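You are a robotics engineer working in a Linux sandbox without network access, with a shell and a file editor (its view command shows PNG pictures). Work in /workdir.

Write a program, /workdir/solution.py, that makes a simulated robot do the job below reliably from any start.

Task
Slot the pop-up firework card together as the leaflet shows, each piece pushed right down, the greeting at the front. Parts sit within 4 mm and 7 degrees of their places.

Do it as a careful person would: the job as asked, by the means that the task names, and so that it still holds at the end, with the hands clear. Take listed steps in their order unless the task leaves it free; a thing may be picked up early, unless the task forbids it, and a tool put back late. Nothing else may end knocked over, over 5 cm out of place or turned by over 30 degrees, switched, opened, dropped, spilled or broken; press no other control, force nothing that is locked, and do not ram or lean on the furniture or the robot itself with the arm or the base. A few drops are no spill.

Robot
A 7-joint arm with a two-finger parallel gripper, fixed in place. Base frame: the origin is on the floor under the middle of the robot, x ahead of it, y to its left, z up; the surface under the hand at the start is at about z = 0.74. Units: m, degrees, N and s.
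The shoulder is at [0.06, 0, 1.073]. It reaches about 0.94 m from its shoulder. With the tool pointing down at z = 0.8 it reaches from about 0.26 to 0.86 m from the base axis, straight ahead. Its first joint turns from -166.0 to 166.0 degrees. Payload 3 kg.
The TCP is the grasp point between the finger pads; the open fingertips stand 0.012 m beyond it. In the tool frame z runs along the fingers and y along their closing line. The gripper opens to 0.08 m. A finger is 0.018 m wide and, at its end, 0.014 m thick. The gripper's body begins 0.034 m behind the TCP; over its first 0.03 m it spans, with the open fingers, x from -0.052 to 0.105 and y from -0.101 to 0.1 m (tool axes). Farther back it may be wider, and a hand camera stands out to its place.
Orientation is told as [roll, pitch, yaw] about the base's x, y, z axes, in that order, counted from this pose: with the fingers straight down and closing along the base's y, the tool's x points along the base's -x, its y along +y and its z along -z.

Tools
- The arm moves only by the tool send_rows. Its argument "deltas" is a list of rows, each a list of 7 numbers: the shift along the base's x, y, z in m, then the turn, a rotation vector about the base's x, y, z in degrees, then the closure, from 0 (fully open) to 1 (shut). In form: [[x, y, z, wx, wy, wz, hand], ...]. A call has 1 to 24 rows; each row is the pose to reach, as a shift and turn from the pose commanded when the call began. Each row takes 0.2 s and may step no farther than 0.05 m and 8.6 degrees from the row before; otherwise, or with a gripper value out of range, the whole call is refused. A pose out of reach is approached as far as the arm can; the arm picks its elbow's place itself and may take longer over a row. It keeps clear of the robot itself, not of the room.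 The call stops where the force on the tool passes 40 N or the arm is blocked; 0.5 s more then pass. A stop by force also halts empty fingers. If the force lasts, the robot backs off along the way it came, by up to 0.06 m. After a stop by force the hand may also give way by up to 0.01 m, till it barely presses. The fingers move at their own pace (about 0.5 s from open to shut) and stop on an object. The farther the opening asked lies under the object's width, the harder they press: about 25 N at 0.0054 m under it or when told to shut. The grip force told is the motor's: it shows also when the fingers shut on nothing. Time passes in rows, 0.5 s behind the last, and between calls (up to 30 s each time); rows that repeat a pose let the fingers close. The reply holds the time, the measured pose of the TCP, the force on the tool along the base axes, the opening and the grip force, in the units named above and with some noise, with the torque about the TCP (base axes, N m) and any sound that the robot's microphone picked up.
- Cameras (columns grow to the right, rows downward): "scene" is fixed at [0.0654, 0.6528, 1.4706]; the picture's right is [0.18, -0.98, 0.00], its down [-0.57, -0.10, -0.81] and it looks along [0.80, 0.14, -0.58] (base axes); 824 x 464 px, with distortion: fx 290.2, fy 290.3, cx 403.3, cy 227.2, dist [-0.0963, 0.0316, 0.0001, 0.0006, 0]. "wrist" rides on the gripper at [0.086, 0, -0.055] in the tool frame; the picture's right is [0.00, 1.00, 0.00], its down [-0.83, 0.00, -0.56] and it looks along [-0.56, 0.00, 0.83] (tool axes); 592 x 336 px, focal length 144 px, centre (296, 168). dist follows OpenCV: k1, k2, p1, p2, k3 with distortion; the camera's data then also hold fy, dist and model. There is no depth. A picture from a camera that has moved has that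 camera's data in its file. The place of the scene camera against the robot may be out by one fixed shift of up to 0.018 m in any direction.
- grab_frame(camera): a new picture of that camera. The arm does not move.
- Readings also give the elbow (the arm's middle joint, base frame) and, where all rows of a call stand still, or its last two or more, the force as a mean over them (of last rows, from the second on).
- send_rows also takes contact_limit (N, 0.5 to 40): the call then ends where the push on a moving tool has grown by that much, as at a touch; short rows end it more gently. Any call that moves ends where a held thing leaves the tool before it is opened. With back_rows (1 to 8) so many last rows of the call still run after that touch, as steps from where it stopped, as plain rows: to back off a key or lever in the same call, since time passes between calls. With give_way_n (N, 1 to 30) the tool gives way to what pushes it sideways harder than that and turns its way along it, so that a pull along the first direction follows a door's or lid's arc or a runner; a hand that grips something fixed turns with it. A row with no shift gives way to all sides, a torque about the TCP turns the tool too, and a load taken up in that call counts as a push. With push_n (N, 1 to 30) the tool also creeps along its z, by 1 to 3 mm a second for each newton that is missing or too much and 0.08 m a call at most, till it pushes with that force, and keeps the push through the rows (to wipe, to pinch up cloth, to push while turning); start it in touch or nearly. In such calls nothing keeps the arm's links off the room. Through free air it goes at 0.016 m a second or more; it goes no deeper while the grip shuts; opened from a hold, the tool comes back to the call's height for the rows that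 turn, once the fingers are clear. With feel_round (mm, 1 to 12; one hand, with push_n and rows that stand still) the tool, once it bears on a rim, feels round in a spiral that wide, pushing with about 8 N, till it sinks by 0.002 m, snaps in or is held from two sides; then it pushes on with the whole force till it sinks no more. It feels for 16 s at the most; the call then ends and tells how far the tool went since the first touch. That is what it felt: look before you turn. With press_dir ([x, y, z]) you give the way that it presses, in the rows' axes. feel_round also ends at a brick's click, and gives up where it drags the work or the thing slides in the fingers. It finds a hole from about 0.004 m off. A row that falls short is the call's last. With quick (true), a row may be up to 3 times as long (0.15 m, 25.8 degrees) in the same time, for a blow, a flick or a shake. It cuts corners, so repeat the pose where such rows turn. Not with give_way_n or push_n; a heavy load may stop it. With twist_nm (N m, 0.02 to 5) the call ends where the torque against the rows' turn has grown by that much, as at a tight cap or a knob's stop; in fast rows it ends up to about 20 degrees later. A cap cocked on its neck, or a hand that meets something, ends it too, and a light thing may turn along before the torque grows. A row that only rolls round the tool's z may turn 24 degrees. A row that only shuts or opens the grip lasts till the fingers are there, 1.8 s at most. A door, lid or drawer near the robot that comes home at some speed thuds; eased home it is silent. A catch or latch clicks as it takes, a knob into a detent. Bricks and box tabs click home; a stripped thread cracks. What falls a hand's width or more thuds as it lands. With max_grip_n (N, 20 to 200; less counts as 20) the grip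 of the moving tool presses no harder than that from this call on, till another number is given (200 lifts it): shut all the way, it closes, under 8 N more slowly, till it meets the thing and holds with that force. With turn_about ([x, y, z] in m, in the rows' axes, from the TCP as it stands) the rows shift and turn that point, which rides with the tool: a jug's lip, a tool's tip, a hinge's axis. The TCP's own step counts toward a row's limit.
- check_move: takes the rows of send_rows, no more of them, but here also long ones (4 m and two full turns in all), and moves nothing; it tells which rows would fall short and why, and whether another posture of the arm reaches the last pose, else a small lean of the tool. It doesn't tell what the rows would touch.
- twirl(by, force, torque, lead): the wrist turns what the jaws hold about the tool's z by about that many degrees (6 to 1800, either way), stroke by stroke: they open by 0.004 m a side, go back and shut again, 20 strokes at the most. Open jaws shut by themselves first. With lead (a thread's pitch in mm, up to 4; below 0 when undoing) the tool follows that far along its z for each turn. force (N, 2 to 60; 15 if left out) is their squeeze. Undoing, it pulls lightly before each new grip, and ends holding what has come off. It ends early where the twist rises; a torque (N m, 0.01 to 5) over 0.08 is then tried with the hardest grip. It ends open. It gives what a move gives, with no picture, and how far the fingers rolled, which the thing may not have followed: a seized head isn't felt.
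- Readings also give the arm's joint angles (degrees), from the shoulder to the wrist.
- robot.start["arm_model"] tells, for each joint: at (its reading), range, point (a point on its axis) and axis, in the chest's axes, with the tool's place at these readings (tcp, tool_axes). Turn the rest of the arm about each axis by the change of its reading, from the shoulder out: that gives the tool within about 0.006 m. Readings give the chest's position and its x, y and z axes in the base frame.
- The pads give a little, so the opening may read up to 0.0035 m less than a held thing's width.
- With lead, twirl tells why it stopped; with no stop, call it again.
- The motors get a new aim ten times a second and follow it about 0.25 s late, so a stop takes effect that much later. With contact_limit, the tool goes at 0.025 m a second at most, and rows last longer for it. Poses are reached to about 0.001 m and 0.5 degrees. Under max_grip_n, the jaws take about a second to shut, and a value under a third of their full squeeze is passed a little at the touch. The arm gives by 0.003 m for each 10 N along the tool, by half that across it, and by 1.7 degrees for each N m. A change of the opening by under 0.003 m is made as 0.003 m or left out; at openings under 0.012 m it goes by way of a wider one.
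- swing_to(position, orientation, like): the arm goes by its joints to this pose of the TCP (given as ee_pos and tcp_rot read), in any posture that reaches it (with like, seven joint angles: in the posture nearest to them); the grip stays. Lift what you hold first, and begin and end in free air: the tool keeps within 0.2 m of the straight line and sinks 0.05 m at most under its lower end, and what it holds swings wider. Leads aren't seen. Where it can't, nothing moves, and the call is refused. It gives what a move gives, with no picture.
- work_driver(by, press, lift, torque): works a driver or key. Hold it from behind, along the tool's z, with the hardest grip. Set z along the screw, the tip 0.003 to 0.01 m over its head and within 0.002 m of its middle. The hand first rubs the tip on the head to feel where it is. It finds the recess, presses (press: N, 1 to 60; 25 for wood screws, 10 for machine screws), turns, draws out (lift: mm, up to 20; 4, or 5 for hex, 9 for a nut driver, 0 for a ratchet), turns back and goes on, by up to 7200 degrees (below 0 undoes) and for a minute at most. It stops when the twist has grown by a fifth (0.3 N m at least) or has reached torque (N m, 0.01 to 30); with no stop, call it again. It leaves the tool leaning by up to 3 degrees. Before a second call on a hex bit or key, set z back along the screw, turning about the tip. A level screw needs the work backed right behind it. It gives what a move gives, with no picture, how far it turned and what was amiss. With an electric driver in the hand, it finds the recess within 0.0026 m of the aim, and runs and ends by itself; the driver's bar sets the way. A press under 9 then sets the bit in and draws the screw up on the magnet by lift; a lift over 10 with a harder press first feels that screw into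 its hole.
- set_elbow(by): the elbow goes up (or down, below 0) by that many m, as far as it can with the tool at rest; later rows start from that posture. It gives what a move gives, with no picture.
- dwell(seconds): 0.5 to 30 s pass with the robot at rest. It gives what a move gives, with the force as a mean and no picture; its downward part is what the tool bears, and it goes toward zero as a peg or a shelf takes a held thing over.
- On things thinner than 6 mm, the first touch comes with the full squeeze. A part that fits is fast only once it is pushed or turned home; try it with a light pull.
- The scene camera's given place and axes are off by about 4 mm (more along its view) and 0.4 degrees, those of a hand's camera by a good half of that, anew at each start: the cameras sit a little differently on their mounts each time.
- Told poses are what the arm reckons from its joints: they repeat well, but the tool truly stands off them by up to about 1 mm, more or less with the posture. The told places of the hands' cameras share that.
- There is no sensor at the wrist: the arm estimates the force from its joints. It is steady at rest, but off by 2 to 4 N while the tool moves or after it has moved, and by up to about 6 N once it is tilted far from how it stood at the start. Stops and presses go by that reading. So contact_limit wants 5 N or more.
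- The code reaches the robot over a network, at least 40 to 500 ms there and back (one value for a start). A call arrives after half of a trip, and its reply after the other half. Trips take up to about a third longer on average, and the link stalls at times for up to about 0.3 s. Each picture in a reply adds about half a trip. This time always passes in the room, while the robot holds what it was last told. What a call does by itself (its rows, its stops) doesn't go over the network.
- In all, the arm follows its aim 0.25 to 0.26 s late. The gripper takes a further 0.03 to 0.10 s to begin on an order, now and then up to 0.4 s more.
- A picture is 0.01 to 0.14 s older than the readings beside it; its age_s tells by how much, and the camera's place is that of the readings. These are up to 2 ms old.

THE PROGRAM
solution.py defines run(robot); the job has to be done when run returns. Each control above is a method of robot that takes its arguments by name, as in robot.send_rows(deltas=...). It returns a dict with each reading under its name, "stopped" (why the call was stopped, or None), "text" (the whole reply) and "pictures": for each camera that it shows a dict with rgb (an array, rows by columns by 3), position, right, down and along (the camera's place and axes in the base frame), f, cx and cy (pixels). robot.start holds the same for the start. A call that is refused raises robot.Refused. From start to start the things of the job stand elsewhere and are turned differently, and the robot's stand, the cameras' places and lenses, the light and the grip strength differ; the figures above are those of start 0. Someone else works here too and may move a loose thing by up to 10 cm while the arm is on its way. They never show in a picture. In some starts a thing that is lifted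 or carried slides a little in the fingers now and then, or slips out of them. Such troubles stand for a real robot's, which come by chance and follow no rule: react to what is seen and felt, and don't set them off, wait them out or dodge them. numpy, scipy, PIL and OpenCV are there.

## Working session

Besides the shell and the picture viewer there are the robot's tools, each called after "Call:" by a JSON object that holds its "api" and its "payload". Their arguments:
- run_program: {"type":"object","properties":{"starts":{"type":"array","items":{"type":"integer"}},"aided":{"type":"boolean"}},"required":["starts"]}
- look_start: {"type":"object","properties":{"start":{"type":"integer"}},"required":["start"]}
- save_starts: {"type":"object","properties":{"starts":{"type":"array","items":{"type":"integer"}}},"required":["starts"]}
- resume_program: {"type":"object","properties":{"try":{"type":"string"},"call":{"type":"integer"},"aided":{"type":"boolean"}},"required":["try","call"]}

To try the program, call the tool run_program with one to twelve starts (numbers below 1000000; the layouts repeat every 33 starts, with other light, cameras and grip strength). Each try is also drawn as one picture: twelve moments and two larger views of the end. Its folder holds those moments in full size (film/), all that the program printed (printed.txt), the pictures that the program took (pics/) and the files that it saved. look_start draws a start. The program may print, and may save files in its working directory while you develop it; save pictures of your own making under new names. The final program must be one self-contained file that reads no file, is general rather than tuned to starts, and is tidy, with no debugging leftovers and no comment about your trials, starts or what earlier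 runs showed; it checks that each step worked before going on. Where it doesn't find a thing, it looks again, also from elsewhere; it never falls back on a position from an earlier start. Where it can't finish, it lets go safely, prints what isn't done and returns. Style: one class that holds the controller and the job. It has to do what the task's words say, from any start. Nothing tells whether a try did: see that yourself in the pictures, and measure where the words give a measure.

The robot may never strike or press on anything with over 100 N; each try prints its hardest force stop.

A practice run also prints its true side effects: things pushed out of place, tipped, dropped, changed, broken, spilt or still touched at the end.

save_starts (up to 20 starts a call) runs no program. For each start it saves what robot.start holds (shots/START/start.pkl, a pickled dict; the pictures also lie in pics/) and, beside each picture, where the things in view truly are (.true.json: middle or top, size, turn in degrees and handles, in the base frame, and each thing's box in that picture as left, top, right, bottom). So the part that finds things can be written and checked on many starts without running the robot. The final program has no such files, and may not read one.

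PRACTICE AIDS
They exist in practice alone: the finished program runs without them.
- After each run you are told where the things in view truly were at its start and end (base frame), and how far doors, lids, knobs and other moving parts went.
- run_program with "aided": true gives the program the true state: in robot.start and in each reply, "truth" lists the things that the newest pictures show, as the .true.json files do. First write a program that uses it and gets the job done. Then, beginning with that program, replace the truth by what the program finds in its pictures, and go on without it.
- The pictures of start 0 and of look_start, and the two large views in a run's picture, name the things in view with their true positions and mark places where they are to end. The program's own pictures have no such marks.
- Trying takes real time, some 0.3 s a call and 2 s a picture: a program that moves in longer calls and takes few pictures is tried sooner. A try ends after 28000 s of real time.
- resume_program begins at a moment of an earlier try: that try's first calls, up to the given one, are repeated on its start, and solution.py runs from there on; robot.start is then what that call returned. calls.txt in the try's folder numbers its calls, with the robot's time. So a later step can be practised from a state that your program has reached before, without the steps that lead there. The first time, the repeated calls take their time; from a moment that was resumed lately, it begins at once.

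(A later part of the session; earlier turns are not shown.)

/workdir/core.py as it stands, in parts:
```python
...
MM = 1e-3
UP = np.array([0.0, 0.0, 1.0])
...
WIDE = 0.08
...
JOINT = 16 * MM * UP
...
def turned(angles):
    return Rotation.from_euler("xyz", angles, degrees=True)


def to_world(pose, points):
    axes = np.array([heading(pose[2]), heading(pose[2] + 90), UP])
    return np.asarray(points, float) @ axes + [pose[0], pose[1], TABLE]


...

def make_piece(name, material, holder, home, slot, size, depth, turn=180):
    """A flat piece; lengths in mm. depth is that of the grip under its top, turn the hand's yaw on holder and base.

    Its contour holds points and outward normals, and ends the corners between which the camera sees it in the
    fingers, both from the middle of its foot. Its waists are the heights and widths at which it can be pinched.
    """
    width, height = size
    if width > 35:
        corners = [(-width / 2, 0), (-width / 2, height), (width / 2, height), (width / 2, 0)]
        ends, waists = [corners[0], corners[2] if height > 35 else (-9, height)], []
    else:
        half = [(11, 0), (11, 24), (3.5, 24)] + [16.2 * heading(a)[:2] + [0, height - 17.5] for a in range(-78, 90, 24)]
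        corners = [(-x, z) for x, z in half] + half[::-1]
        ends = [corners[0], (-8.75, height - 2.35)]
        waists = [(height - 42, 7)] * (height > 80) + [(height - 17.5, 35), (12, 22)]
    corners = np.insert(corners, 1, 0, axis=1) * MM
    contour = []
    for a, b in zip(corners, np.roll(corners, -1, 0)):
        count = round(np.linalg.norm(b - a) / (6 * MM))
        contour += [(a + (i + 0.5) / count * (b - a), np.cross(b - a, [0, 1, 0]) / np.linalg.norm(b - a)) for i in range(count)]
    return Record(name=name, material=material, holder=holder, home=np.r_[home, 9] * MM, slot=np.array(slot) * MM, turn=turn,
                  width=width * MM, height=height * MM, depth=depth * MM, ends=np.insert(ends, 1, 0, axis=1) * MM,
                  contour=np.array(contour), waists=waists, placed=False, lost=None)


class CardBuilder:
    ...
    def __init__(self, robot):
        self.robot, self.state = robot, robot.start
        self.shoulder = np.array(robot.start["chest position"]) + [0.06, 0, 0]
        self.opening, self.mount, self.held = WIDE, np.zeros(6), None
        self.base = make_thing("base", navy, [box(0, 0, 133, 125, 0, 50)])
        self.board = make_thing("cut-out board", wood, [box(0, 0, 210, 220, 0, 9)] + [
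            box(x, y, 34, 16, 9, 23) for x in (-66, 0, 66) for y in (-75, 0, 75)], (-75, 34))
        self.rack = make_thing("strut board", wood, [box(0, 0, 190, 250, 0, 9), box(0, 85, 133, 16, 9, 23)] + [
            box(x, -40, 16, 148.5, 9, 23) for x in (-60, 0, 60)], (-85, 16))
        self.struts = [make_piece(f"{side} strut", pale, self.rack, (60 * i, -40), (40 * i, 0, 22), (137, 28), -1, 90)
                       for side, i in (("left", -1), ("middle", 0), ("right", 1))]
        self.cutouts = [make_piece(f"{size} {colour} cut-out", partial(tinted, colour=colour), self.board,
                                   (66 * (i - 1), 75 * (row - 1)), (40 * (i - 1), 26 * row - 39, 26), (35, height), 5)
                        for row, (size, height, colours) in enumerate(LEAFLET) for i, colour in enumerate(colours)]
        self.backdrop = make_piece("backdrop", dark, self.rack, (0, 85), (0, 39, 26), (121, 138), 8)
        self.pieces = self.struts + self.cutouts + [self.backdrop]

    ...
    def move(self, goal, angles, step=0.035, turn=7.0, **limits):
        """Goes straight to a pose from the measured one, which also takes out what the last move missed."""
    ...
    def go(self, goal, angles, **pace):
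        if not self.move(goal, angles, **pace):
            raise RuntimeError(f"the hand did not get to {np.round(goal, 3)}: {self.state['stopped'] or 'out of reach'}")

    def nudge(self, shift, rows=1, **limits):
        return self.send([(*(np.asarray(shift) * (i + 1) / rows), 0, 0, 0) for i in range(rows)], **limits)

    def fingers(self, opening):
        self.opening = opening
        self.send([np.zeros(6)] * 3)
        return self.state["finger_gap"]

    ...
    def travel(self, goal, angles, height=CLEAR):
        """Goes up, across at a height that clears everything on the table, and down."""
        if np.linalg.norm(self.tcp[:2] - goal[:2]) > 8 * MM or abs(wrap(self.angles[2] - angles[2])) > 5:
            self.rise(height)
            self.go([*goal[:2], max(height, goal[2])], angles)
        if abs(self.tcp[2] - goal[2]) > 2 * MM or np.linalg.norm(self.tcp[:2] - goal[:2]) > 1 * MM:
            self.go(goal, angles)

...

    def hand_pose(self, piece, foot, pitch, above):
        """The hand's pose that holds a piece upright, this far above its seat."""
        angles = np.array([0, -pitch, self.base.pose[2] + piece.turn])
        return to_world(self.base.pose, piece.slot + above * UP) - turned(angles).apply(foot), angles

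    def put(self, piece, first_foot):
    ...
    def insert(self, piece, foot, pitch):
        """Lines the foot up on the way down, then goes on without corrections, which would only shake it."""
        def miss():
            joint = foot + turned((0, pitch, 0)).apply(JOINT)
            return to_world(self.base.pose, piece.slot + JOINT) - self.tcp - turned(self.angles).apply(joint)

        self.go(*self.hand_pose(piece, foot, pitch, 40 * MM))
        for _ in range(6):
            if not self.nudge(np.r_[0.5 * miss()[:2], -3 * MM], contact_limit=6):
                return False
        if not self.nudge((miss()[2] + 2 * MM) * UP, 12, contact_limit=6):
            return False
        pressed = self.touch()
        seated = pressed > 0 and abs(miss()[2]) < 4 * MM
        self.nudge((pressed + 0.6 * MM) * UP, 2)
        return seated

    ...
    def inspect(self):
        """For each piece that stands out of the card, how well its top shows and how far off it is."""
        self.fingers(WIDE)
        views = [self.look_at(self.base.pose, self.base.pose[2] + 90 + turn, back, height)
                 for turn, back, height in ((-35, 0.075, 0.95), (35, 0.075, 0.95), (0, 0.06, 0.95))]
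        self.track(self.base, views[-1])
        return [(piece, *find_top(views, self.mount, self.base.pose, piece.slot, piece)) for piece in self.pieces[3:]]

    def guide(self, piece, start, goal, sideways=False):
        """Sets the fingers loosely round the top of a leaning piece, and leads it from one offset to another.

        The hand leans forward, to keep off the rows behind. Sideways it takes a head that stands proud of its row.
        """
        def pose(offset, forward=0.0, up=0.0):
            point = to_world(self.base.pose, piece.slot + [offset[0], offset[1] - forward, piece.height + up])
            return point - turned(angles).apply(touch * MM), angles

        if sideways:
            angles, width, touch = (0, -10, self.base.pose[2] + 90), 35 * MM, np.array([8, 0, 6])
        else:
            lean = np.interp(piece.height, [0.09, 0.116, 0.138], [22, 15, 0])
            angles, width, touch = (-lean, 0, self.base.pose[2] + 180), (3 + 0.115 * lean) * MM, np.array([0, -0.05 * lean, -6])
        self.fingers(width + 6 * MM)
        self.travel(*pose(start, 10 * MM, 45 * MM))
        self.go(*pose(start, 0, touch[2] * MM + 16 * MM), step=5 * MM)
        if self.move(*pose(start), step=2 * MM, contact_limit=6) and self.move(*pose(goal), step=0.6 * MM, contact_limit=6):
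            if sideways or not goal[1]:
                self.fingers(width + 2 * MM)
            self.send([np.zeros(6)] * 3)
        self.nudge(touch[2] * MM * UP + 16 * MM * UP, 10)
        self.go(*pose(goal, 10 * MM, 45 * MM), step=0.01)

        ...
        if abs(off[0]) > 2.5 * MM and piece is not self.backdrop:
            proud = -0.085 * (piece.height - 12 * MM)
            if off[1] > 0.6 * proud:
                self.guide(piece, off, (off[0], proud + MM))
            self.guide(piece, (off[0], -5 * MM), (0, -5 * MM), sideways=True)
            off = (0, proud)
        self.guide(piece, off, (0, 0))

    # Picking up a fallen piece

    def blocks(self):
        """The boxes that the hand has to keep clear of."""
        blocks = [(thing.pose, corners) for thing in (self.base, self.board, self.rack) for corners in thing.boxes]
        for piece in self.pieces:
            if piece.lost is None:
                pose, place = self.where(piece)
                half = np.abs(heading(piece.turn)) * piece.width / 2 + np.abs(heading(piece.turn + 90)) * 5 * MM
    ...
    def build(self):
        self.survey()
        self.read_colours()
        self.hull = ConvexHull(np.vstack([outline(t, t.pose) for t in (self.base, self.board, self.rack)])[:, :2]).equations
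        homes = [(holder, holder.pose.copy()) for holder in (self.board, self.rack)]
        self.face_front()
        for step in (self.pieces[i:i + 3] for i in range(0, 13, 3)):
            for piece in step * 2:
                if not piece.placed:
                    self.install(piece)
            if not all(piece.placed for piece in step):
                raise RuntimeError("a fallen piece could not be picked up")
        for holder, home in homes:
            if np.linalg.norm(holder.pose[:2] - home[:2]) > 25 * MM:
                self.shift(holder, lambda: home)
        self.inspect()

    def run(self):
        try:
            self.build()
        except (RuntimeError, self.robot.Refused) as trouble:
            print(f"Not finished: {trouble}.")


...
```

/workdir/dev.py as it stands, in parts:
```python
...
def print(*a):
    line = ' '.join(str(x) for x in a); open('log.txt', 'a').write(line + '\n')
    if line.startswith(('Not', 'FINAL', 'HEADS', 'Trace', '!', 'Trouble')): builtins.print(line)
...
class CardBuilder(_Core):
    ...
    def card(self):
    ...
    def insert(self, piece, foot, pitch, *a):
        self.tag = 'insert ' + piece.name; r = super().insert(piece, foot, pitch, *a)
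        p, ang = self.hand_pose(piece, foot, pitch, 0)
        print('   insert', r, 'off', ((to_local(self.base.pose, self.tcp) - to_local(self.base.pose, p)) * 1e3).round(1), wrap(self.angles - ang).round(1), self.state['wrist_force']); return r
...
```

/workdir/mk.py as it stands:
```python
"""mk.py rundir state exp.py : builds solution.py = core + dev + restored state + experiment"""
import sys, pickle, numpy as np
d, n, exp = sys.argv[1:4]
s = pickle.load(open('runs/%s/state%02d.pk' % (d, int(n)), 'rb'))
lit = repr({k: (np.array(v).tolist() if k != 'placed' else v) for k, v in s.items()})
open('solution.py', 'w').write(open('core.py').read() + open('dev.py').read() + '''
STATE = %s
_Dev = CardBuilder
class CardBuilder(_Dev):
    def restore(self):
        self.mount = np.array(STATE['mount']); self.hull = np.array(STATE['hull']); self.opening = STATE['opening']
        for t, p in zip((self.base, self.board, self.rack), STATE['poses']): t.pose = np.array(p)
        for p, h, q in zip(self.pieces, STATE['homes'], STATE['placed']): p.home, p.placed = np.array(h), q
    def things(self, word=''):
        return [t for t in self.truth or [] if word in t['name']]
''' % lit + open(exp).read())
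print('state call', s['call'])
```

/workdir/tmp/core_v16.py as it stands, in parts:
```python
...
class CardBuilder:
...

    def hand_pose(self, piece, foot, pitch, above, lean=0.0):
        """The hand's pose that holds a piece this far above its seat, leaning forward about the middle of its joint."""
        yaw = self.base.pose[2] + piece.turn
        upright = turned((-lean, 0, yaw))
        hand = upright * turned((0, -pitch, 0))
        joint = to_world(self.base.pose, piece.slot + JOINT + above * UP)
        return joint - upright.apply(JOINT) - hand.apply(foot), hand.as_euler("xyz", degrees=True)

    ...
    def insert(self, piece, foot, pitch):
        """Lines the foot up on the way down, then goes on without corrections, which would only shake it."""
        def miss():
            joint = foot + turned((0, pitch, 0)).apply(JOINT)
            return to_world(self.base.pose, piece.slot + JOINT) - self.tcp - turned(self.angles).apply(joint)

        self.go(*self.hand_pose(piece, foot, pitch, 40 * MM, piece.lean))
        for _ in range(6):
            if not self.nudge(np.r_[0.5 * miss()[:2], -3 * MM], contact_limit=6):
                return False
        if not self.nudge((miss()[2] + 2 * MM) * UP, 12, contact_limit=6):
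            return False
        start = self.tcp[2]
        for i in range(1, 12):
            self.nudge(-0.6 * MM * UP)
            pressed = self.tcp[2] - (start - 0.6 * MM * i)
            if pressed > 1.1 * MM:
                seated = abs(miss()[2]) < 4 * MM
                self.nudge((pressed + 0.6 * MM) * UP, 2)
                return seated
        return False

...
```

```bash
cd /workdir && grep -n "0.4" tmp/core_v16.py | grep -v "0\.4[0-9]" | head -5; python3 - <<'E'
s=open('core.py').read()
a=s.index('    def guide('); b=s.index('    # Picking up a fallen piece')
new='''    def guide(self, piece, off, goal):
        """Sets the fingers loosely round the top of a piece and leads it forward or back, to a new offset."""
        def pose(y, up=0.0):
            point = to_world(self.base.pose, piece.slot + [off[0], y, piece.height - 3 * MM + up])
            return point + turned(angles).apply(9 * MM * UP), angles

        lean = np.interp(piece.height, [0.09, 0.116, 0.138], [22, 15, 0])
        angles, width = (-lean, 0, self.base.pose[2] + 180), (3 + 0.115 * lean) * MM
        start = 1.1 * off[1] - 0.02 * MM * lean * max(off[1] / MM, 0)
        self.fingers(width + 6 * MM)
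        self.travel(*pose(start - 0.6 * MM * lean, 45 * MM))
        self.go(*pose(start, 10 * MM), step=5 * MM)
        if self.move(*pose(start), step=2 * MM, contact_limit=6) and self.move(*pose(goal), step=0.6 * MM, contact_limit=6):
            self.fingers(self.opening if goal else width + 2 * MM)
        self.nudge(10 * MM * UP, 10)
        self.go(*pose(goal - 0.6 * MM * lean, 45 * MM), step=0.01)

    def push_upright(self, piece, off):
        """Pushes a cut-out that leans sideways upright, with a fingertip's corner on the rim of its head.

        The hand leans away from the rows behind. The corner rises as the head does, or it would wedge it down.
        """
        def pose(aside, up=0.0):
            depth = 4.5 * MM + 0.25 * (aside - 12.5 * MM) - up
            corner = to_world(self.base.pose, piece.slot + [side * aside, off[1], piece.height - depth])
            return corner - turned(angles).apply([0, side * 54 * MM, -12 * MM]), angles

        side, start = np.sign(off[0]), abs(off[0]) + 16.5 * MM
        angles = np.array([-28 * side, np.interp(piece.height, [0.09, 0.116], [-38, -22]), self.base.pose[2] + 90])
        self.fingers(WIDE)
        self.travel(*pose(start, 30 * MM))
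        self.go(*pose(start, 10 * MM), step=5 * MM)
        if self.move(*pose(start), step=2 * MM, contact_limit=6):
            self.move(*pose(12.5 * MM), step=0.6 * MM, contact_limit=6)
        self.move(*pose(16 * MM, 10 * MM), step=1.5 * MM)

    def tidy(self):
        """Straightens what leans too far in the play of its slots, and checks the finished card.

        A cut-out rests best leaning forward against its strut: there friction keeps it from tipping sideways.
        """
        for _ in range(12):
            tops = self.inspect()
            missing = [piece.name for piece, score, _ in tops if score < 0.3]
            if missing:
                raise RuntimeError(f"the {missing[0]} does not show in its place")
            back = tops[-1][2]
            askew = [(piece, off) for piece, _, off in tops[3:-1] if abs(off[0]) > 3.2 * MM or off[1] > 0.075 * piece.height - 2 * MM * (piece.height > 0.1)]
            if back[1] < -4 * MM or (back[1] > 4 * MM and not askew):
                self.guide(self.backdrop, back, 0)
            elif askew:
                piece, off = min(askew, key=lambda top: (top[0].height, np.sign(top[1][0]) * top[0].slot[0]))
                if abs(off[0]) > 3.2 * MM and abs(off[1]) > 3.5 * MM:
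                    self.push_upright(piece, off)
                else:
                    self.guide(piece, off, -0.095 * piece.height)
            else:
                return
        raise RuntimeError("some pieces still lean in their slots")

'''
s=s[:a]+new+s[b:]
s=s.replace('''    def hand_pose(self, piece, foot, pitch, above):
        """The hand's pose that holds a piece upright, this far above its seat."""
        angles = np.array([0, -pitch, self.base.pose[2] + piece.turn])
        return to_world(self.base.pose, piece.slot + above * UP) - turned(angles).apply(foot), angles
''','''    def hand_pose(self, piece, foot, pitch, above, lean=0.0):
        """The hand's pose that holds a piece this far above its seat, leaning forward about the middle of its joint."""
        upright = turned((-lean, 0, self.base.pose[2] + piece.turn))
        hand = upright * turned((0, -pitch, 0))
        joint = to_world(self.base.pose, piece.slot + JOINT + above * UP)
        return joint - upright.apply(JOINT) - hand.apply(foot), hand.as_euler("xyz", degrees=True)
''')
s=s.replace("self.go(*self.hand_pose(piece, foot, pitch, 40 * MM))","self.go(*self.hand_pose(piece, foot, pitch, 40 * MM, piece.lean))")
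s=s.replace("size, depth, turn=180):","size, depth, turn=180, lean=0):").replace("contour=np.array(contour), waists=waists, placed","contour=np.array(contour), waists=waists, lean=lean, placed")
s=s.replace("(40 * i, 0, 22), (137, 28), -1, 90)","(40 * i, 0.6, 22), (137, 28), -1, 90)").replace("26 * row - 39, 26), (35, height), 5)","26 * row - 38.4, 26), (35, height), 5, lean=3 * (row > 0))").replace("(0, 39, 26), (121, 138), 8)","(0, 39.6, 26), (121, 138), 8)")
s=s.replace("        self.inspect()\n\n    def run","        self.tidy()\n\n    def run")
open('core.py','w').write(s)
s=open('dev.py').read()
s=s.replace('''    def run(self):''','''    def guide(self, piece, off, goal):
        self.tag = 'guide'; self.acts.append('g%d' % (self.pieces.index(piece) - 3)); print(' guide', piece.name, off * 1e3); super().guide(piece, off, goal)
    def push_upright(self, piece, off):
        self.tag = 'push'; self.acts.append('p%d' % (self.pieces.index(piece) - 3)); print(' push', piece.name, off * 1e3); super().push_upright(piece, off)
    def tidy(self):
        self.quiet = ' '; self.acts = []
        try: super().tidy()
        finally: print('FINAL', self.card(), '[' + ' '.join(self.acts) + ']')
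    def run(self):''')
s=s.replace("p, ang = self.hand_pose(piece, foot, pitch, 0)","p, ang = self.hand_pose(piece, foot, pitch, 0, piece.lean)")
open('dev.py','w').write(s)
E
cat > tmp/e8.py <<'E'
    def build(self):
        self.restore()
        for p in self.pieces: p.placed = True
        self.tidy()
E
python3 mk.py 028_start17 12 tmp/e8.py
```

```text
306:    loose, firm = np.array([0.5 * MM, 5 * MM, 2.0]), np.array([0.4 * MM, 1 * MM, 0.2])
322:    return Record(name=name, holder=holder, home=np.r_[home, 9] * MM, slot=np.r_[slot, seat] * MM + [0, 0.4 * MM, 0], turn=turn,
state call 485
```

Call:
{"api": "resume_program", "payload": {"try": "028_start17", "call": 531, "aided": true}}

```text
start 17: the program ran to its end; ended at 1100 s after 172 calls; force stops 0; side effects: none; picture: runs/033_start17/film.png
truly, at the start (base frame, m): pop-up card base middle [0.473, 0.362, 0.765], turned 152.0 degrees; slotted card strut middle [0.655, 0.213, 0.763], turned 63.0 degrees; slotted card strut middle [0.708, 0.185, 0.763], turned 63.0 degrees; slotted card strut middle [0.761, 0.157, 0.763], turned 63.0 degrees; short firework cut-out middle [0.295, 0.535, 0.781], turned -38.0 degrees; short firework cut-out middle [0.347, 0.494, 0.781], turned -38.0 degrees; short firework cut-out middle [0.244, 0.576, 0.781], turned -38.0 degrees; medium firework cut-out middle [0.394, 0.553, 0.794], turned -38.0 degrees; medium firework cut-out middle [0.29, 0.635, 0.794], turned -38.0 degrees; medium firework cut-out middle [0.342, 0.594, 0.794], turned -38.0 degrees; tall firework cut-out middle [0.337, 0.695, 0.807], turned -38.0 degrees; tall firework cut-out middle [0.441, 0.614, 0.807], turned -38.0 degrees; tall firework cut-out middle [0.389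, 0.654, 0.807], turned -38.0 degrees; night sky backdrop middle [0.764, 0.294, 0.818], turned -27.0 degrees; cut-out board middle [0.342, 0.594, 0.751], turned -38.0 degrees
truly, at the end (base frame, m): pop-up card base middle [0.473, 0.363, 0.765], turned -39.0 degrees; slotted card strut middle [0.442, 0.388, 0.776], turned 52.0 degrees; slotted card strut middle [0.473, 0.363, 0.776], turned 51.0 degrees; slotted card strut middle [0.504, 0.338, 0.776], turned 51.0 degrees; short firework cut-out middle [0.418, 0.357, 0.798], turned -38.0 degrees; short firework cut-out middle [0.448, 0.332, 0.798], turned -39.0 degrees; short firework cut-out middle [0.48, 0.308, 0.798], turned -39.0 degrees; medium firework cut-out middle [0.433, 0.377, 0.811], turned -38.0 degrees; medium firework cut-out middle [0.463, 0.351, 0.811], turned -39.0 degrees; medium firework cut-out middle [0.496, 0.328, 0.811], turned -39.0 degrees; tall firework cut-out middle [0.447, 0.395, 0.824], turned -38.0 degrees; tall firework cut-out middle [0.478, 0.37, 0.824], turned -39.0 degrees; tall firework cut-out middle [0.51, 0.345, 0.824], turned -39.0 degrees; night sky backdrop middle [0.497, 0.393, 0.835], turned -39.0 degrees; cut-out board middle [0.341, 0.593, 0.751], turned -38.0 degrees; strut board middle [0.725, 0.221, 0.751], turned -28.0 degrees
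FINAL -41,0/0 -1,0/0 39,0/0 | +0,-0/0 -1,-1/0 -1,+1/0 -1,-1/0 -1,-3/5 -1,+0/0 -1,-4/5 -1,-4/5 -1,-4/5 bd -1,-0/0 [g4 g4 p4 g8 g7 p7 p4 g6 p6 g9]
```

```bash
cd /workdir && cat > tmp/hd.sh <<'E'
grep -E "^ (HEADS|guide|push)" runs/$1/log.txt | sed -E 's/0\.[0-9][0-9]\(/(/g; s/ cut-out.*//; s/ HEADS//' | cut -c1-125
E
sh tmp/hd.sh 033_start17
```

```text
 (-0.6,+1.5) (-3.0,+1.1) (+0.2,+0.6) (-0.5,+0.0) (+5.3,+0.9) (+0.4,+0.4) (-7.7,+0.0) (-8.9,+0.3) (-0.0,+8.2) (-0.4,-0.5)
 guide medium teal
 (-0.4,+1.8) (-3.8,+1.9) (+0.2,+0.8) (-0.5,+0.4) (+5.4,-3.0) (+0.2,+0.3) (-7.7,+0.4) (-8.7,+0.3) (+0.0,+8.2) (-0.0,-0.5)
 guide medium teal
 (-0.4,+1.4) (-3.2,+1.1) (+0.4,+0.8) (-0.3,+0.0) (+5.4,-3.8) (+0.5,-0.2) (-7.9,+0.3) (-8.6,-0.2) (+0.0,+8.0) (-0.2,-0.7)
 push medium teal
 (-0.1,+1.4) (+0.4,+1.5) (-0.6,+0.7) (-0.9,+0.1) (-2.8,-5.3) (-0.2,+0.3) (-7.8,+0.1) (-9.0,-0.3) (-0.2,+8.1) (-0.2,-0.8)
 guide tall yellow
 (+0.1,+1.3) (+0.9,+1.2) (+0.3,+0.6) (-0.6,+0.0) (-2.6,-5.6) (-0.1,+0.2) (-7.8,-0.1) (-9.0,-0.2) (-0.0,-8.4) (-0.8,+7.7)
 guide tall pink
 (+0.2,+1.5) (+0.8,+1.5) (+0.1,+0.9) (-0.7,+0.1) (-2.1,-5.4) (+0.2,+0.2) (-8.5,+0.2) (-8.5,-6.9) (-0.0,-8.3) (-0.6,+8.5)
 push tall pink
 (+0.5,+1.9) (+0.6,+1.8) (-0.2,+1.1) (-0.9,+0.3) (-4.1,-5.4) (+0.1,+0.7) (-8.2,+0.4) (+0.1,-7.5) (+0.2,-8.1) (-0.5,+9.6)
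 push medium teal
 (+0.3,+1.3) (+1.1,+1.0) (+0.1,+0.7) (-0.4,-0.1) (+0.9,-5.6) (+0.0,-0.2) (-8.1,-0.1) (+0.3,-8.1) (+0.2,-8.5) (-0.4,+9.3)
 guide tall teal
 (-1.1,+1.5) (+0.4,+1.4) (-0.3,+0.0) (-0.7,-0.1) (+0.4,-5.6) (+0.0,+0.1) (-8.3,-5.8) (-0.1,-8.1) (+0.0,-8.5) (-0.4,+9.3)
 push tall teal
 (+0.4,+2.0) (+0.3,+1.9) (+0.3,+0.9) (-0.2,+0.2) (+0.4,-5.4) (-0.1,+0.4) (+1.4,-7.5) (-0.1,-7.6) (+0.0,-8.2) (-0.2,+9.6)
 guide backdrop [-0.189  9.617  0.   ]
 (+0.2,+1.5) (+1.0,+1.3) (+0.1,+0.6) (-0.1,+0.0) (-0.4,-5.6) (+0.2,+0.1) (+0.3,-7.8) (-0.4,-8.3) (-0.0,-8.3) (+0.1,-1.1)
```

```bash
cd /workdir && python3 - <<'E'
s=open('core.py').read()
s=s.replace("self.guide(piece, off, -0.095 * piece.height)","self.guide(piece, off, -0.087 * piece.height - 1.5 * MM)").replace("abs(off[1]) > 3.5 * MM:","abs(off[1]) > 3 * MM:")
open('core.py','w').write(s)
E
cat core.py dev.py > solution.py
```

```text
(no output)
```

Call:
{"api": "run_program", "payload": {"starts": [19,20,21,22,23,24,25], "aided": true}}

```text
start 19: the program ran to its end; ended at 913 s after 708 calls; force stops 0; side effects: none; picture: runs/034_start19/film.png
truly, at the start (base frame, m): pop-up card base middle [0.565, 0.304, 0.765], turned -125.0 degrees; slotted card strut middle [0.738, 0.15, 0.763], turned 52.0 degrees; slotted card strut middle [0.785, 0.114, 0.763], turned 52.0 degrees; slotted card strut middle [0.832, 0.077, 0.763], turned 52.0 degrees; short firework cut-out middle [0.368, 0.47, 0.781], turned -45.0 degrees; short firework cut-out middle [0.415, 0.423, 0.781], turned -45.0 degrees; short firework cut-out middle [0.322, 0.517, 0.781], turned -45.0 degrees; medium firework cut-out middle [0.468, 0.476, 0.794], turned -45.0 degrees; medium firework cut-out middle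 [0.375, 0.57, 0.794], turned -45.0 degrees; medium firework cut-out middle [0.421, 0.523, 0.794], turned -45.0 degrees; tall firework cut-out middle [0.429, 0.624, 0.807], turned -45.0 degrees; tall firework cut-out middle [0.522, 0.53, 0.807], turned -45.0 degrees; tall firework cut-out middle [0.476, 0.577, 0.807], turned -45.0 degrees; night sky backdrop middle [0.86, 0.21, 0.818], turned -38.0 degrees
truly, at the end (base frame, m): pop-up card base middle [0.566, 0.309, 0.765], turned -46.0 degrees; slotted card strut middle [0.538, 0.338, 0.776], turned 44.0 degrees; slotted card strut middle [0.566, 0.309, 0.776], turned 44.0 degrees; slotted card strut middle [0.593, 0.28, 0.776], turned 44.0 degrees; short firework cut-out middle [0.512, 0.309, 0.798], turned -46.0 degrees; short firework cut-out middle [0.538, 0.281, 0.798], turned -46.0 degrees; short firework cut-out middle [0.565, 0.253, 0.798], turned -46.0 degrees; medium firework cut-out middle [0.531, 0.33, 0.811], turned -46.0 degrees; medium firework cut-out middle [0.557, 0.296, 0.811], turned -42.0 degrees; medium firework cut-out middle [0.582, 0.27, 0.811], turned -44.0 degrees; tall firework cut-out middle [0.548, 0.341, 0.824], turned -45.0 degrees; tall firework cut-out middle [0.575, 0.318, 0.824], turned -47.0 degrees; tall firework cut-out middle [0.6, 0.286, 0.824], turned -46.0 degrees; night sky backdrop middle [0.594, 0.336, 0.835], turned -46.0 degrees; cut-out board middle [0.419, 0.522, 0.751], turned -46.0 degrees; strut board middle [0.807, 0.146, 0.751], turned -38.0 degrees
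FINAL -39,1/0 1,1/0 41,0/0 | +4,+1/5 +2,+0/0 +1,-0/0 +2,+3/5 +4,-2/5 +0,-2/5 +6,-3/7 +1,+0/0 +2,-4/5 bd +2,+1/0 [g9 p4 g7 p7 p6 g3 p3 g7 p7 p3 g4 g4]
Not finished: some pieces still lean in their slots.

start 20: the program ran to its end; ended at 275 s after 185 calls; force stops 0; side effects: none; picture: runs/034_start20/film.png
truly, at the start (base frame, m): pop-up card base middle [0.608, 0.37, 0.765], turned -62.0 degrees; slotted card strut middle [0.745, 0.2, 0.763], turned 22.0 degrees; slotted card strut middle [0.768, 0.145, 0.763], turned 22.0 degrees; slotted card strut middle [0.791, 0.089, 0.763], turned 22.0 degrees; short firework cut-out middle [0.354, 0.484, 0.781], turned -47.0 degrees; short firework cut-out middle [0.399, 0.436, 0.781], turned -47.0 degrees; short firework cut-out middle [0.309, 0.532, 0.781], turned -47.0 degrees; medium firework cut-out middle [0.454, 0.487, 0.794], turned -47.0 degrees; medium firework cut-out middle [0.363, 0.583, 0.794], turned -47.0 degrees; medium firework cut-out middle [0.409, 0.535, 0.794], turned -47.0 degrees; tall firework cut-out middle [0.419, 0.636, 0.807], turned -47.0 degrees; tall firework cut-out middle [0.51, 0.54, 0.807], turned -47.0 degrees; tall firework cut-out middle [0.465, 0.588, 0.807], turned -47.0 degrees; night sky backdrop middle [0.881, 0.192, 0.818], turned -68.0 degrees; cut-out board middle [0.409, 0.535, 0.751], turned -47.0 degrees; yellow baby t-shirt middle [0.214, 0.795, 0.748], its own corners (two of the hem, then the upper outer ends) [[0.108, 0.766, 0.742], [0.112, 0.761, 0.755], [0.118, 0.867, 0.745], [0.122, 0.879, 0.749]], the middle of its top edge [0.215, 0.686, 0.761], 32% lying open
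truly, at the end (base frame, m): pop-up card base middle [0.609, 0.372, 0.765], turned -47.0 degrees; slotted card strut middle [0.582, 0.401, 0.776], turned 43.0 degrees; slotted card strut middle [0.609, 0.372, 0.776], turned 43.0 degrees; slotted card strut middle [0.72, 0.209, 0.763], turned 22.0 degrees; short firework cut-out middle [0.354, 0.484, 0.781], turned -47.0 degrees; short firework cut-out middle [0.399, 0.436, 0.781], turned -47.0 degrees; short firework cut-out middle [0.309, 0.532, 0.781], turned -47.0 degrees; medium firework cut-out middle [0.454, 0.487, 0.794], turned -47.0 degrees; medium firework cut-out middle [0.363, 0.583, 0.794], turned -47.0 degrees; medium firework cut-out middle [0.409, 0.535, 0.794], turned -47.0 degrees; tall firework cut-out middle [0.419, 0.636, 0.807], turned -47.0 degrees; tall firework cut-out middle [0.51, 0.54, 0.807], turned -47.0 degrees; tall firework cut-out middle [0.465, 0.588, 0.807], turned -47.0 degrees; night sky backdrop middle [0.881, 0.191, 0.818], turned -68.0 degrees; strut board middle [0.805, 0.16, 0.751], turned -68.0 degrees; pop-up card leaflet middle [0.856, 0.551, 0.873], turned -37.0 degrees
! slip at call 130 put right strut [451.   2. 205.]
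Trouble: the right strut slipped out of the fingers.
Not finished: the right strut fell and is nowhere to be seen.

start 21: the program ran to its end; ended at 799 s after 528 calls; force stops 0; side effects: none; picture: runs/034_start21/film.png
truly, at the start (base frame, m): pop-up card base middle [0.392, 0.388, 0.765], turned -74.0 degrees; slotted card strut middle [0.59, 0.227, 0.763], turned 60.0 degrees; slotted card strut middle [0.642, 0.197, 0.763], turned 60.0 degrees; slotted card strut middle [0.693, 0.166, 0.763], turned 60.0 degrees; short firework cut-out middle [0.226, 0.536, 0.781], turned -42.0 degrees; short firework cut-out middle [0.275, 0.491, 0.781], turned -42.0 degrees; short firework cut-out middle [0.177, 0.58, 0.781], turned -42.0 degrees; medium firework cut-out middle [0.326, 0.547, 0.794], turned -42.0 degrees; medium firework cut-out middle [0.228, 0.635, 0.794], turned -42.0 degrees; medium firework cut-out middle [0.277, 0.591, 0.794], turned -42.0 degrees; tall firework cut-out middle [0.28, 0.692, 0.807], turned -42.0 degrees; tall firework cut-out middle [0.377, 0.604, 0.807], turned -42.0 degrees; tall firework cut-out middle [0.328, 0.648, 0.807], turned -42.0 degrees; night sky backdrop middle [0.704, 0.302, 0.818], turned -30.0 degrees
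truly, at the end (base frame, m): pop-up card base middle [0.393, 0.387, 0.765], turned -42.0 degrees; slotted card strut middle [0.363, 0.413, 0.776], turned 48.0 degrees; slotted card strut middle [0.393, 0.387, 0.776], turned 48.0 degrees; slotted card strut middle [0.423, 0.36, 0.776], turned 48.0 degrees; short firework cut-out middle [0.337, 0.384, 0.798], turned -42.0 degrees; short firework cut-out middle [0.368, 0.357, 0.798], turned -42.0 degrees; short firework cut-out middle [0.397, 0.331, 0.798], turned -42.0 degrees; medium firework cut-out middle [0.353, 0.401, 0.811], turned -42.0 degrees; medium firework cut-out middle [0.383, 0.375, 0.811], turned -42.0 degrees; medium firework cut-out middle [0.415, 0.35, 0.811], turned -42.0 degrees; tall firework cut-out middle [0.37, 0.42, 0.824], turned -42.0 degrees; tall firework cut-out middle [0.399, 0.394, 0.824], turned -42.0 degrees; tall firework cut-out middle [0.429, 0.367, 0.824], turned -42.0 degrees; night sky backdrop middle [0.42, 0.416, 0.835], turned -42.0 degrees; cut-out board middle [0.276, 0.59, 0.751], turned -42.0 degrees; strut board middle [0.662, 0.231, 0.751], turned -30.0 degrees
FINAL -40,0/0 0,0/0 40,0/0 | -0,-0/0 +1,+0/0 -0,-0/0 +1,-3/5 +0,-2/5 +1,+0/0 +1,-3/5 -0,-4/5 -0,-4/5 bd +1,+1/0 [p8 p7]

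start 22: the program ran to its end; ended at 661 s after 526 calls; force stops 0; side effects: none; picture: runs/034_start22/film.png
truly, at the start (base frame, m): pop-up card base middle [0.651, 0.318, 0.765], turned -167.0 degrees; slotted card strut middle [0.737, 0.171, 0.763], turned 43.0 degrees; slotted card strut middle [0.778, 0.128, 0.763], turned 43.0 degrees; slotted card strut middle [0.82, 0.084, 0.763], turned 43.0 degrees; short firework cut-out middle [0.373, 0.474, 0.781], turned -46.0 degrees; short firework cut-out middle [0.419, 0.427, 0.781], turned -46.0 degrees; short firework cut-out middle [0.327, 0.521, 0.781], turned -46.0 degrees; medium firework cut-out middle [0.473, 0.479, 0.794], turned -46.0 degrees; medium firework cut-out middle [0.38, 0.574, 0.794], turned -46.0 degrees; medium firework cut-out middle [0.427, 0.526, 0.794], turned -46.0 degrees; tall firework cut-out middle [0.435, 0.627, 0.807], turned -46.0 degrees; tall firework cut-out middle [0.528, 0.533, 0.807], turned -46.0 degrees; tall firework cut-out middle [0.482, 0.58, 0.807], turned -46.0 degrees; night sky backdrop middle [0.868, 0.212, 0.818], turned -47.0 degrees; cut-out board middle [0.427, 0.526, 0.751], turned -46.0 degrees
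truly, at the end (base frame, m): pop-up card base middle [0.653, 0.321, 0.765], turned -46.0 degrees; slotted card strut middle [0.625, 0.351, 0.776], turned 44.0 degrees; slotted card strut middle [0.653, 0.322, 0.776], turned 44.0 degrees; slotted card strut middle [0.681, 0.293, 0.776], turned 44.0 degrees; short firework cut-out middle [0.597, 0.324, 0.798], turned -45.0 degrees; short firework cut-out middle [0.625, 0.295, 0.798], turned -46.0 degrees; short firework cut-out middle [0.652, 0.266, 0.798], turned -46.0 degrees; medium firework cut-out middle [0.614, 0.34, 0.811], turned -46.0 degrees; medium firework cut-out middle [0.642, 0.311, 0.811], turned -46.0 degrees; medium firework cut-out middle [0.669, 0.283, 0.811], turned -46.0 degrees; tall firework cut-out middle [0.632, 0.357, 0.824], turned -46.0 degrees; tall firework cut-out middle [0.659, 0.329, 0.824], turned -46.0 degrees; tall firework cut-out middle [0.688, 0.3, 0.824], turned -46.0 degrees; night sky backdrop middle [0.681, 0.35, 0.835], turned -46.0 degrees; strut board middle [0.807, 0.155, 0.751], turned -46.0 degrees; cut-out board middle [0.426, 0.526, 0.751], turned -45.0 degrees
FINAL -40,1/0 0,1/0 40,0/0 | -1,+1/0 -0,+1/0 -1,-0/0 -0,-2/5 +0,-2/5 -1,-2/5 +0,-3/5 -1,-3/5 +0,-3/5 bd -0,+1/0 []

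start 23: the program ran to its end; ended at 37 s after 27 calls; force stops 0; side effects: none; picture: runs/034_start23/film.png
truly, at the start (base frame, m): pop-up card base middle [0.544, 0.346, 0.765], turned 80.0 degrees; slotted card strut middle [0.691, 0.184, 0.763], turned 31.0 degrees; slotted card strut middle [0.722, 0.133, 0.763], turned 31.0 degrees; slotted card strut middle [0.753, 0.081, 0.763], turned 31.0 degrees; short firework cut-out middle [0.307, 0.46, 0.781], turned -46.0 degrees; short firework cut-out middle [0.352, 0.412, 0.781], turned -46.0 degrees; short firework cut-out middle [0.261, 0.507, 0.781], turned -46.0 degrees; medium firework cut-out middle [0.407, 0.464, 0.794], turned -46.0 degrees; medium firework cut-out middle [0.315, 0.559, 0.794], turned -46.0 degrees; medium firework cut-out middle [0.361, 0.511, 0.794], turned -46.0 degrees; tall firework cut-out middle [0.371, 0.612, 0.807], turned -46.0 degrees; tall firework cut-out middle [0.462, 0.517, 0.807], turned -46.0 degrees; tall firework cut-out middle [0.417, 0.564, 0.807], turned -46.0 degrees; night sky backdrop middle [0.827, 0.195, 0.818], turned -59.0 degrees; strut board middle [0.756, 0.153, 0.751], turned -59.0 degrees; cut-out board middle [0.361, 0.511, 0.751], turned -46.0 degrees
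truly, at the end (base frame, m): pop-up card base middle [0.544, 0.346, 0.765], turned 80.0 degrees; slotted card strut middle [0.691, 0.184, 0.763], turned 31.0 degrees; slotted card strut middle [0.722, 0.133, 0.763], turned 31.0 degrees; slotted card strut middle [0.753, 0.081, 0.763], turned 31.0 degrees; short firework cut-out middle [0.307, 0.46, 0.781], turned -46.0 degrees; short firework cut-out middle [0.352, 0.412, 0.781], turned -46.0 degrees; short firework cut-out middle [0.261, 0.507, 0.781], turned -46.0 degrees; medium firework cut-out middle [0.407, 0.464, 0.794], turned -46.0 degrees; medium firework cut-out middle [0.315, 0.559, 0.794], turned -46.0 degrees; medium firework cut-out middle [0.361, 0.511, 0.794], turned -46.0 degrees; tall firework cut-out middle [0.371, 0.612, 0.807], turned -46.0 degrees; tall firework cut-out middle [0.462, 0.517, 0.807], turned -46.0 degrees; tall firework cut-out middle [0.417, 0.564, 0.807], turned -46.0 degrees; night sky backdrop middle [0.827, 0.195, 0.818], turned -59.0 degrees; cut-out board middle [0.361, 0.511, 0.751], turned -46.0 degrees
Not finished: the nine cut-outs are not all to be seen on their board.

start 24: the program ran to its end; ended at 552 s after 413 calls; force stops 1, the hardest at 58 N; side effects: pu burst11 is still touched; picture: runs/034_start24/film.png
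truly, at the start (base frame, m): pop-up card base middle [0.566, 0.355, 0.765], turned 12.0 degrees; slotted card strut middle [0.737, 0.277, 0.763], turned 23.0 degrees; slotted card strut middle [0.761, 0.222, 0.763], turned 23.0 degrees; slotted card strut middle [0.784, 0.166, 0.763], turned 23.0 degrees; short firework cut-out middle [0.38, 0.519, 0.781], turned -42.0 degrees; short firework cut-out middle [0.429, 0.475, 0.781], turned -42.0 degrees; short firework cut-out middle [0.331, 0.563, 0.781], turned -42.0 degrees; medium firework cut-out middle [0.479, 0.531, 0.794], turned -42.0 degrees; medium firework cut-out middle [0.381, 0.619, 0.794], turned -42.0 degrees; medium firework cut-out middle [0.43, 0.575, 0.794], turned -42.0 degrees; tall firework cut-out middle [0.433, 0.677, 0.807], turned -42.0 degrees; tall firework cut-out middle [0.531, 0.588, 0.807], turned -42.0 degrees; tall firework cut-out middle [0.482, 0.632, 0.807], turned -42.0 degrees; night sky backdrop middle [0.874, 0.269, 0.818], turned -67.0 degrees; cut-out board middle [0.43, 0.575, 0.751], turned -42.0 degrees
truly, at the end (base frame, m): pop-up card base middle [0.549, 0.358, 0.765], turned -44.0 degrees; slotted card strut middle [0.52, 0.386, 0.776], turned 46.0 degrees; slotted card strut middle [0.549, 0.358, 0.776], turned 46.0 degrees; slotted card strut middle [0.577, 0.329, 0.776], turned 46.0 degrees; short firework cut-out middle [0.492, 0.357, 0.798], turned -44.0 degrees; short firework cut-out middle [0.522, 0.331, 0.798], turned -44.0 degrees; short firework cut-out middle [0.551, 0.299, 0.798], turned -44.0 degrees; medium firework cut-out middle [0.513, 0.378, 0.811], turned -44.0 degrees; medium firework cut-out middle [0.537, 0.349, 0.853], turned -45.0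 degrees; medium firework cut-out middle [0.429, 0.575, 0.794], turned -42.0 degrees; tall firework cut-out middle [0.432, 0.676, 0.807], turned -42.0 degrees; tall firework cut-out middle [0.53, 0.588, 0.807], turned -42.0 degrees; tall firework cut-out middle [0.481, 0.632, 0.807], turned -42.0 degrees; night sky backdrop middle [0.872, 0.27, 0.818], turned -67.0 degrees; cut-out board middle [0.429, 0.575, 0.751], turned -42.0 degrees; strut board middle [0.797, 0.239, 0.751], turned -67.0 degrees
! slip at call 233 take short teal cut-out [ 49. -95. 100.]
Trouble: the short teal cut-out slipped out of the fingers.
! seek v41 short teal  0.42 [ 10. -96.  42.] yaw 0 roll 0 tilt 1 err [-2. -1.  1.] 0
!  grip w3 pitch 0 ready 1 stands 0 merit 25.0
! slip at call 321 put medium teal cut-out [214. -83. 229.]
Trouble: the medium teal cut-out slipped out of the fingers.
! seek v57 medium teal 0.44 [167. -63.  83.] yaw -13 roll -6 tilt 7 err [-2. -1.  0.] 7
!  grip w3 pitch -10 ready 1 stands 1 merit 33.6
Not finished: the medium teal cut-out does not go into its slots.

start 25: the program ran to its end; ended at 201 s after 117 calls; force stops 0; side effects: none; picture: runs/034_start25/film.png
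truly, at the start (base frame, m): pop-up card base middle [0.502, 0.31, 0.765], turned 77.0 degrees; slotted card strut middle [0.658, 0.178, 0.763], turned 60.0 degrees; slotted card strut middle [0.71, 0.148, 0.763], turned 60.0 degrees; slotted card strut middle [0.762, 0.118, 0.763], turned 60.0 degrees; short firework cut-out middle [0.302, 0.458, 0.781], turned -46.0 degrees; short firework cut-out middle [0.348, 0.411, 0.781], turned -46.0 degrees; short firework cut-out middle [0.256, 0.506, 0.781], turned -46.0 degrees; medium firework cut-out middle [0.402, 0.464, 0.794], turned -46.0 degrees; medium firework cut-out middle [0.309, 0.558, 0.794], turned -46.0 degrees; medium firework cut-out middle [0.355, 0.511, 0.794], turned -46.0 degrees; tall firework cut-out middle [0.364, 0.612, 0.807], turned -46.0 degrees; tall firework cut-out middle [0.457, 0.517, 0.807], turned -46.0 degrees; tall firework cut-out middle [0.41, 0.565, 0.807], turned -46.0 degrees; night sky backdrop middle [0.771, 0.254, 0.818], turned -30.0 degrees; strut board middle [0.73, 0.183, 0.751], turned -30.0 degrees
truly, at the end (base frame, m): pop-up card base middle [0.505, 0.306, 0.765], turned -46.0 degrees; slotted card strut middle [0.548, 0.258, 0.804], turned 52.0 degrees; slotted card strut middle [0.709, 0.149, 0.763], turned 60.0 degrees; slotted card strut middle [0.762, 0.119, 0.763], turned 60.0 degrees; short firework cut-out middle [0.302, 0.458, 0.781], turned -46.0 degrees; short firework cut-out middle [0.348, 0.411, 0.781], turned -46.0 degrees; short firework cut-out middle [0.256, 0.506, 0.781], turned -46.0 degrees; medium firework cut-out middle [0.402, 0.464, 0.794], turned -46.0 degrees; medium firework cut-out middle [0.309, 0.558, 0.794], turned -46.0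 degrees; medium firework cut-out middle [0.355, 0.511, 0.794], turned -46.0 degrees; tall firework cut-out middle [0.364, 0.612, 0.807], turned -46.0 degrees; tall firework cut-out middle [0.457, 0.517, 0.807], turned -46.0 degrees; tall firework cut-out middle [0.41, 0.565, 0.807], turned -46.0 degrees; night sky backdrop middle [0.77, 0.255, 0.818], turned -30.0 degrees; strut board middle [0.729, 0.183, 0.751], turned -30.0 degrees; pop-up card leaflet middle [0.77, 0.568, 0.873], turned -38.0 degrees
! slip at call 61 put left strut [276. -37. 204.]
Trouble: the left strut slipped out of the fingers.
Not finished: the left strut fell and is nowhere to be seen.
```

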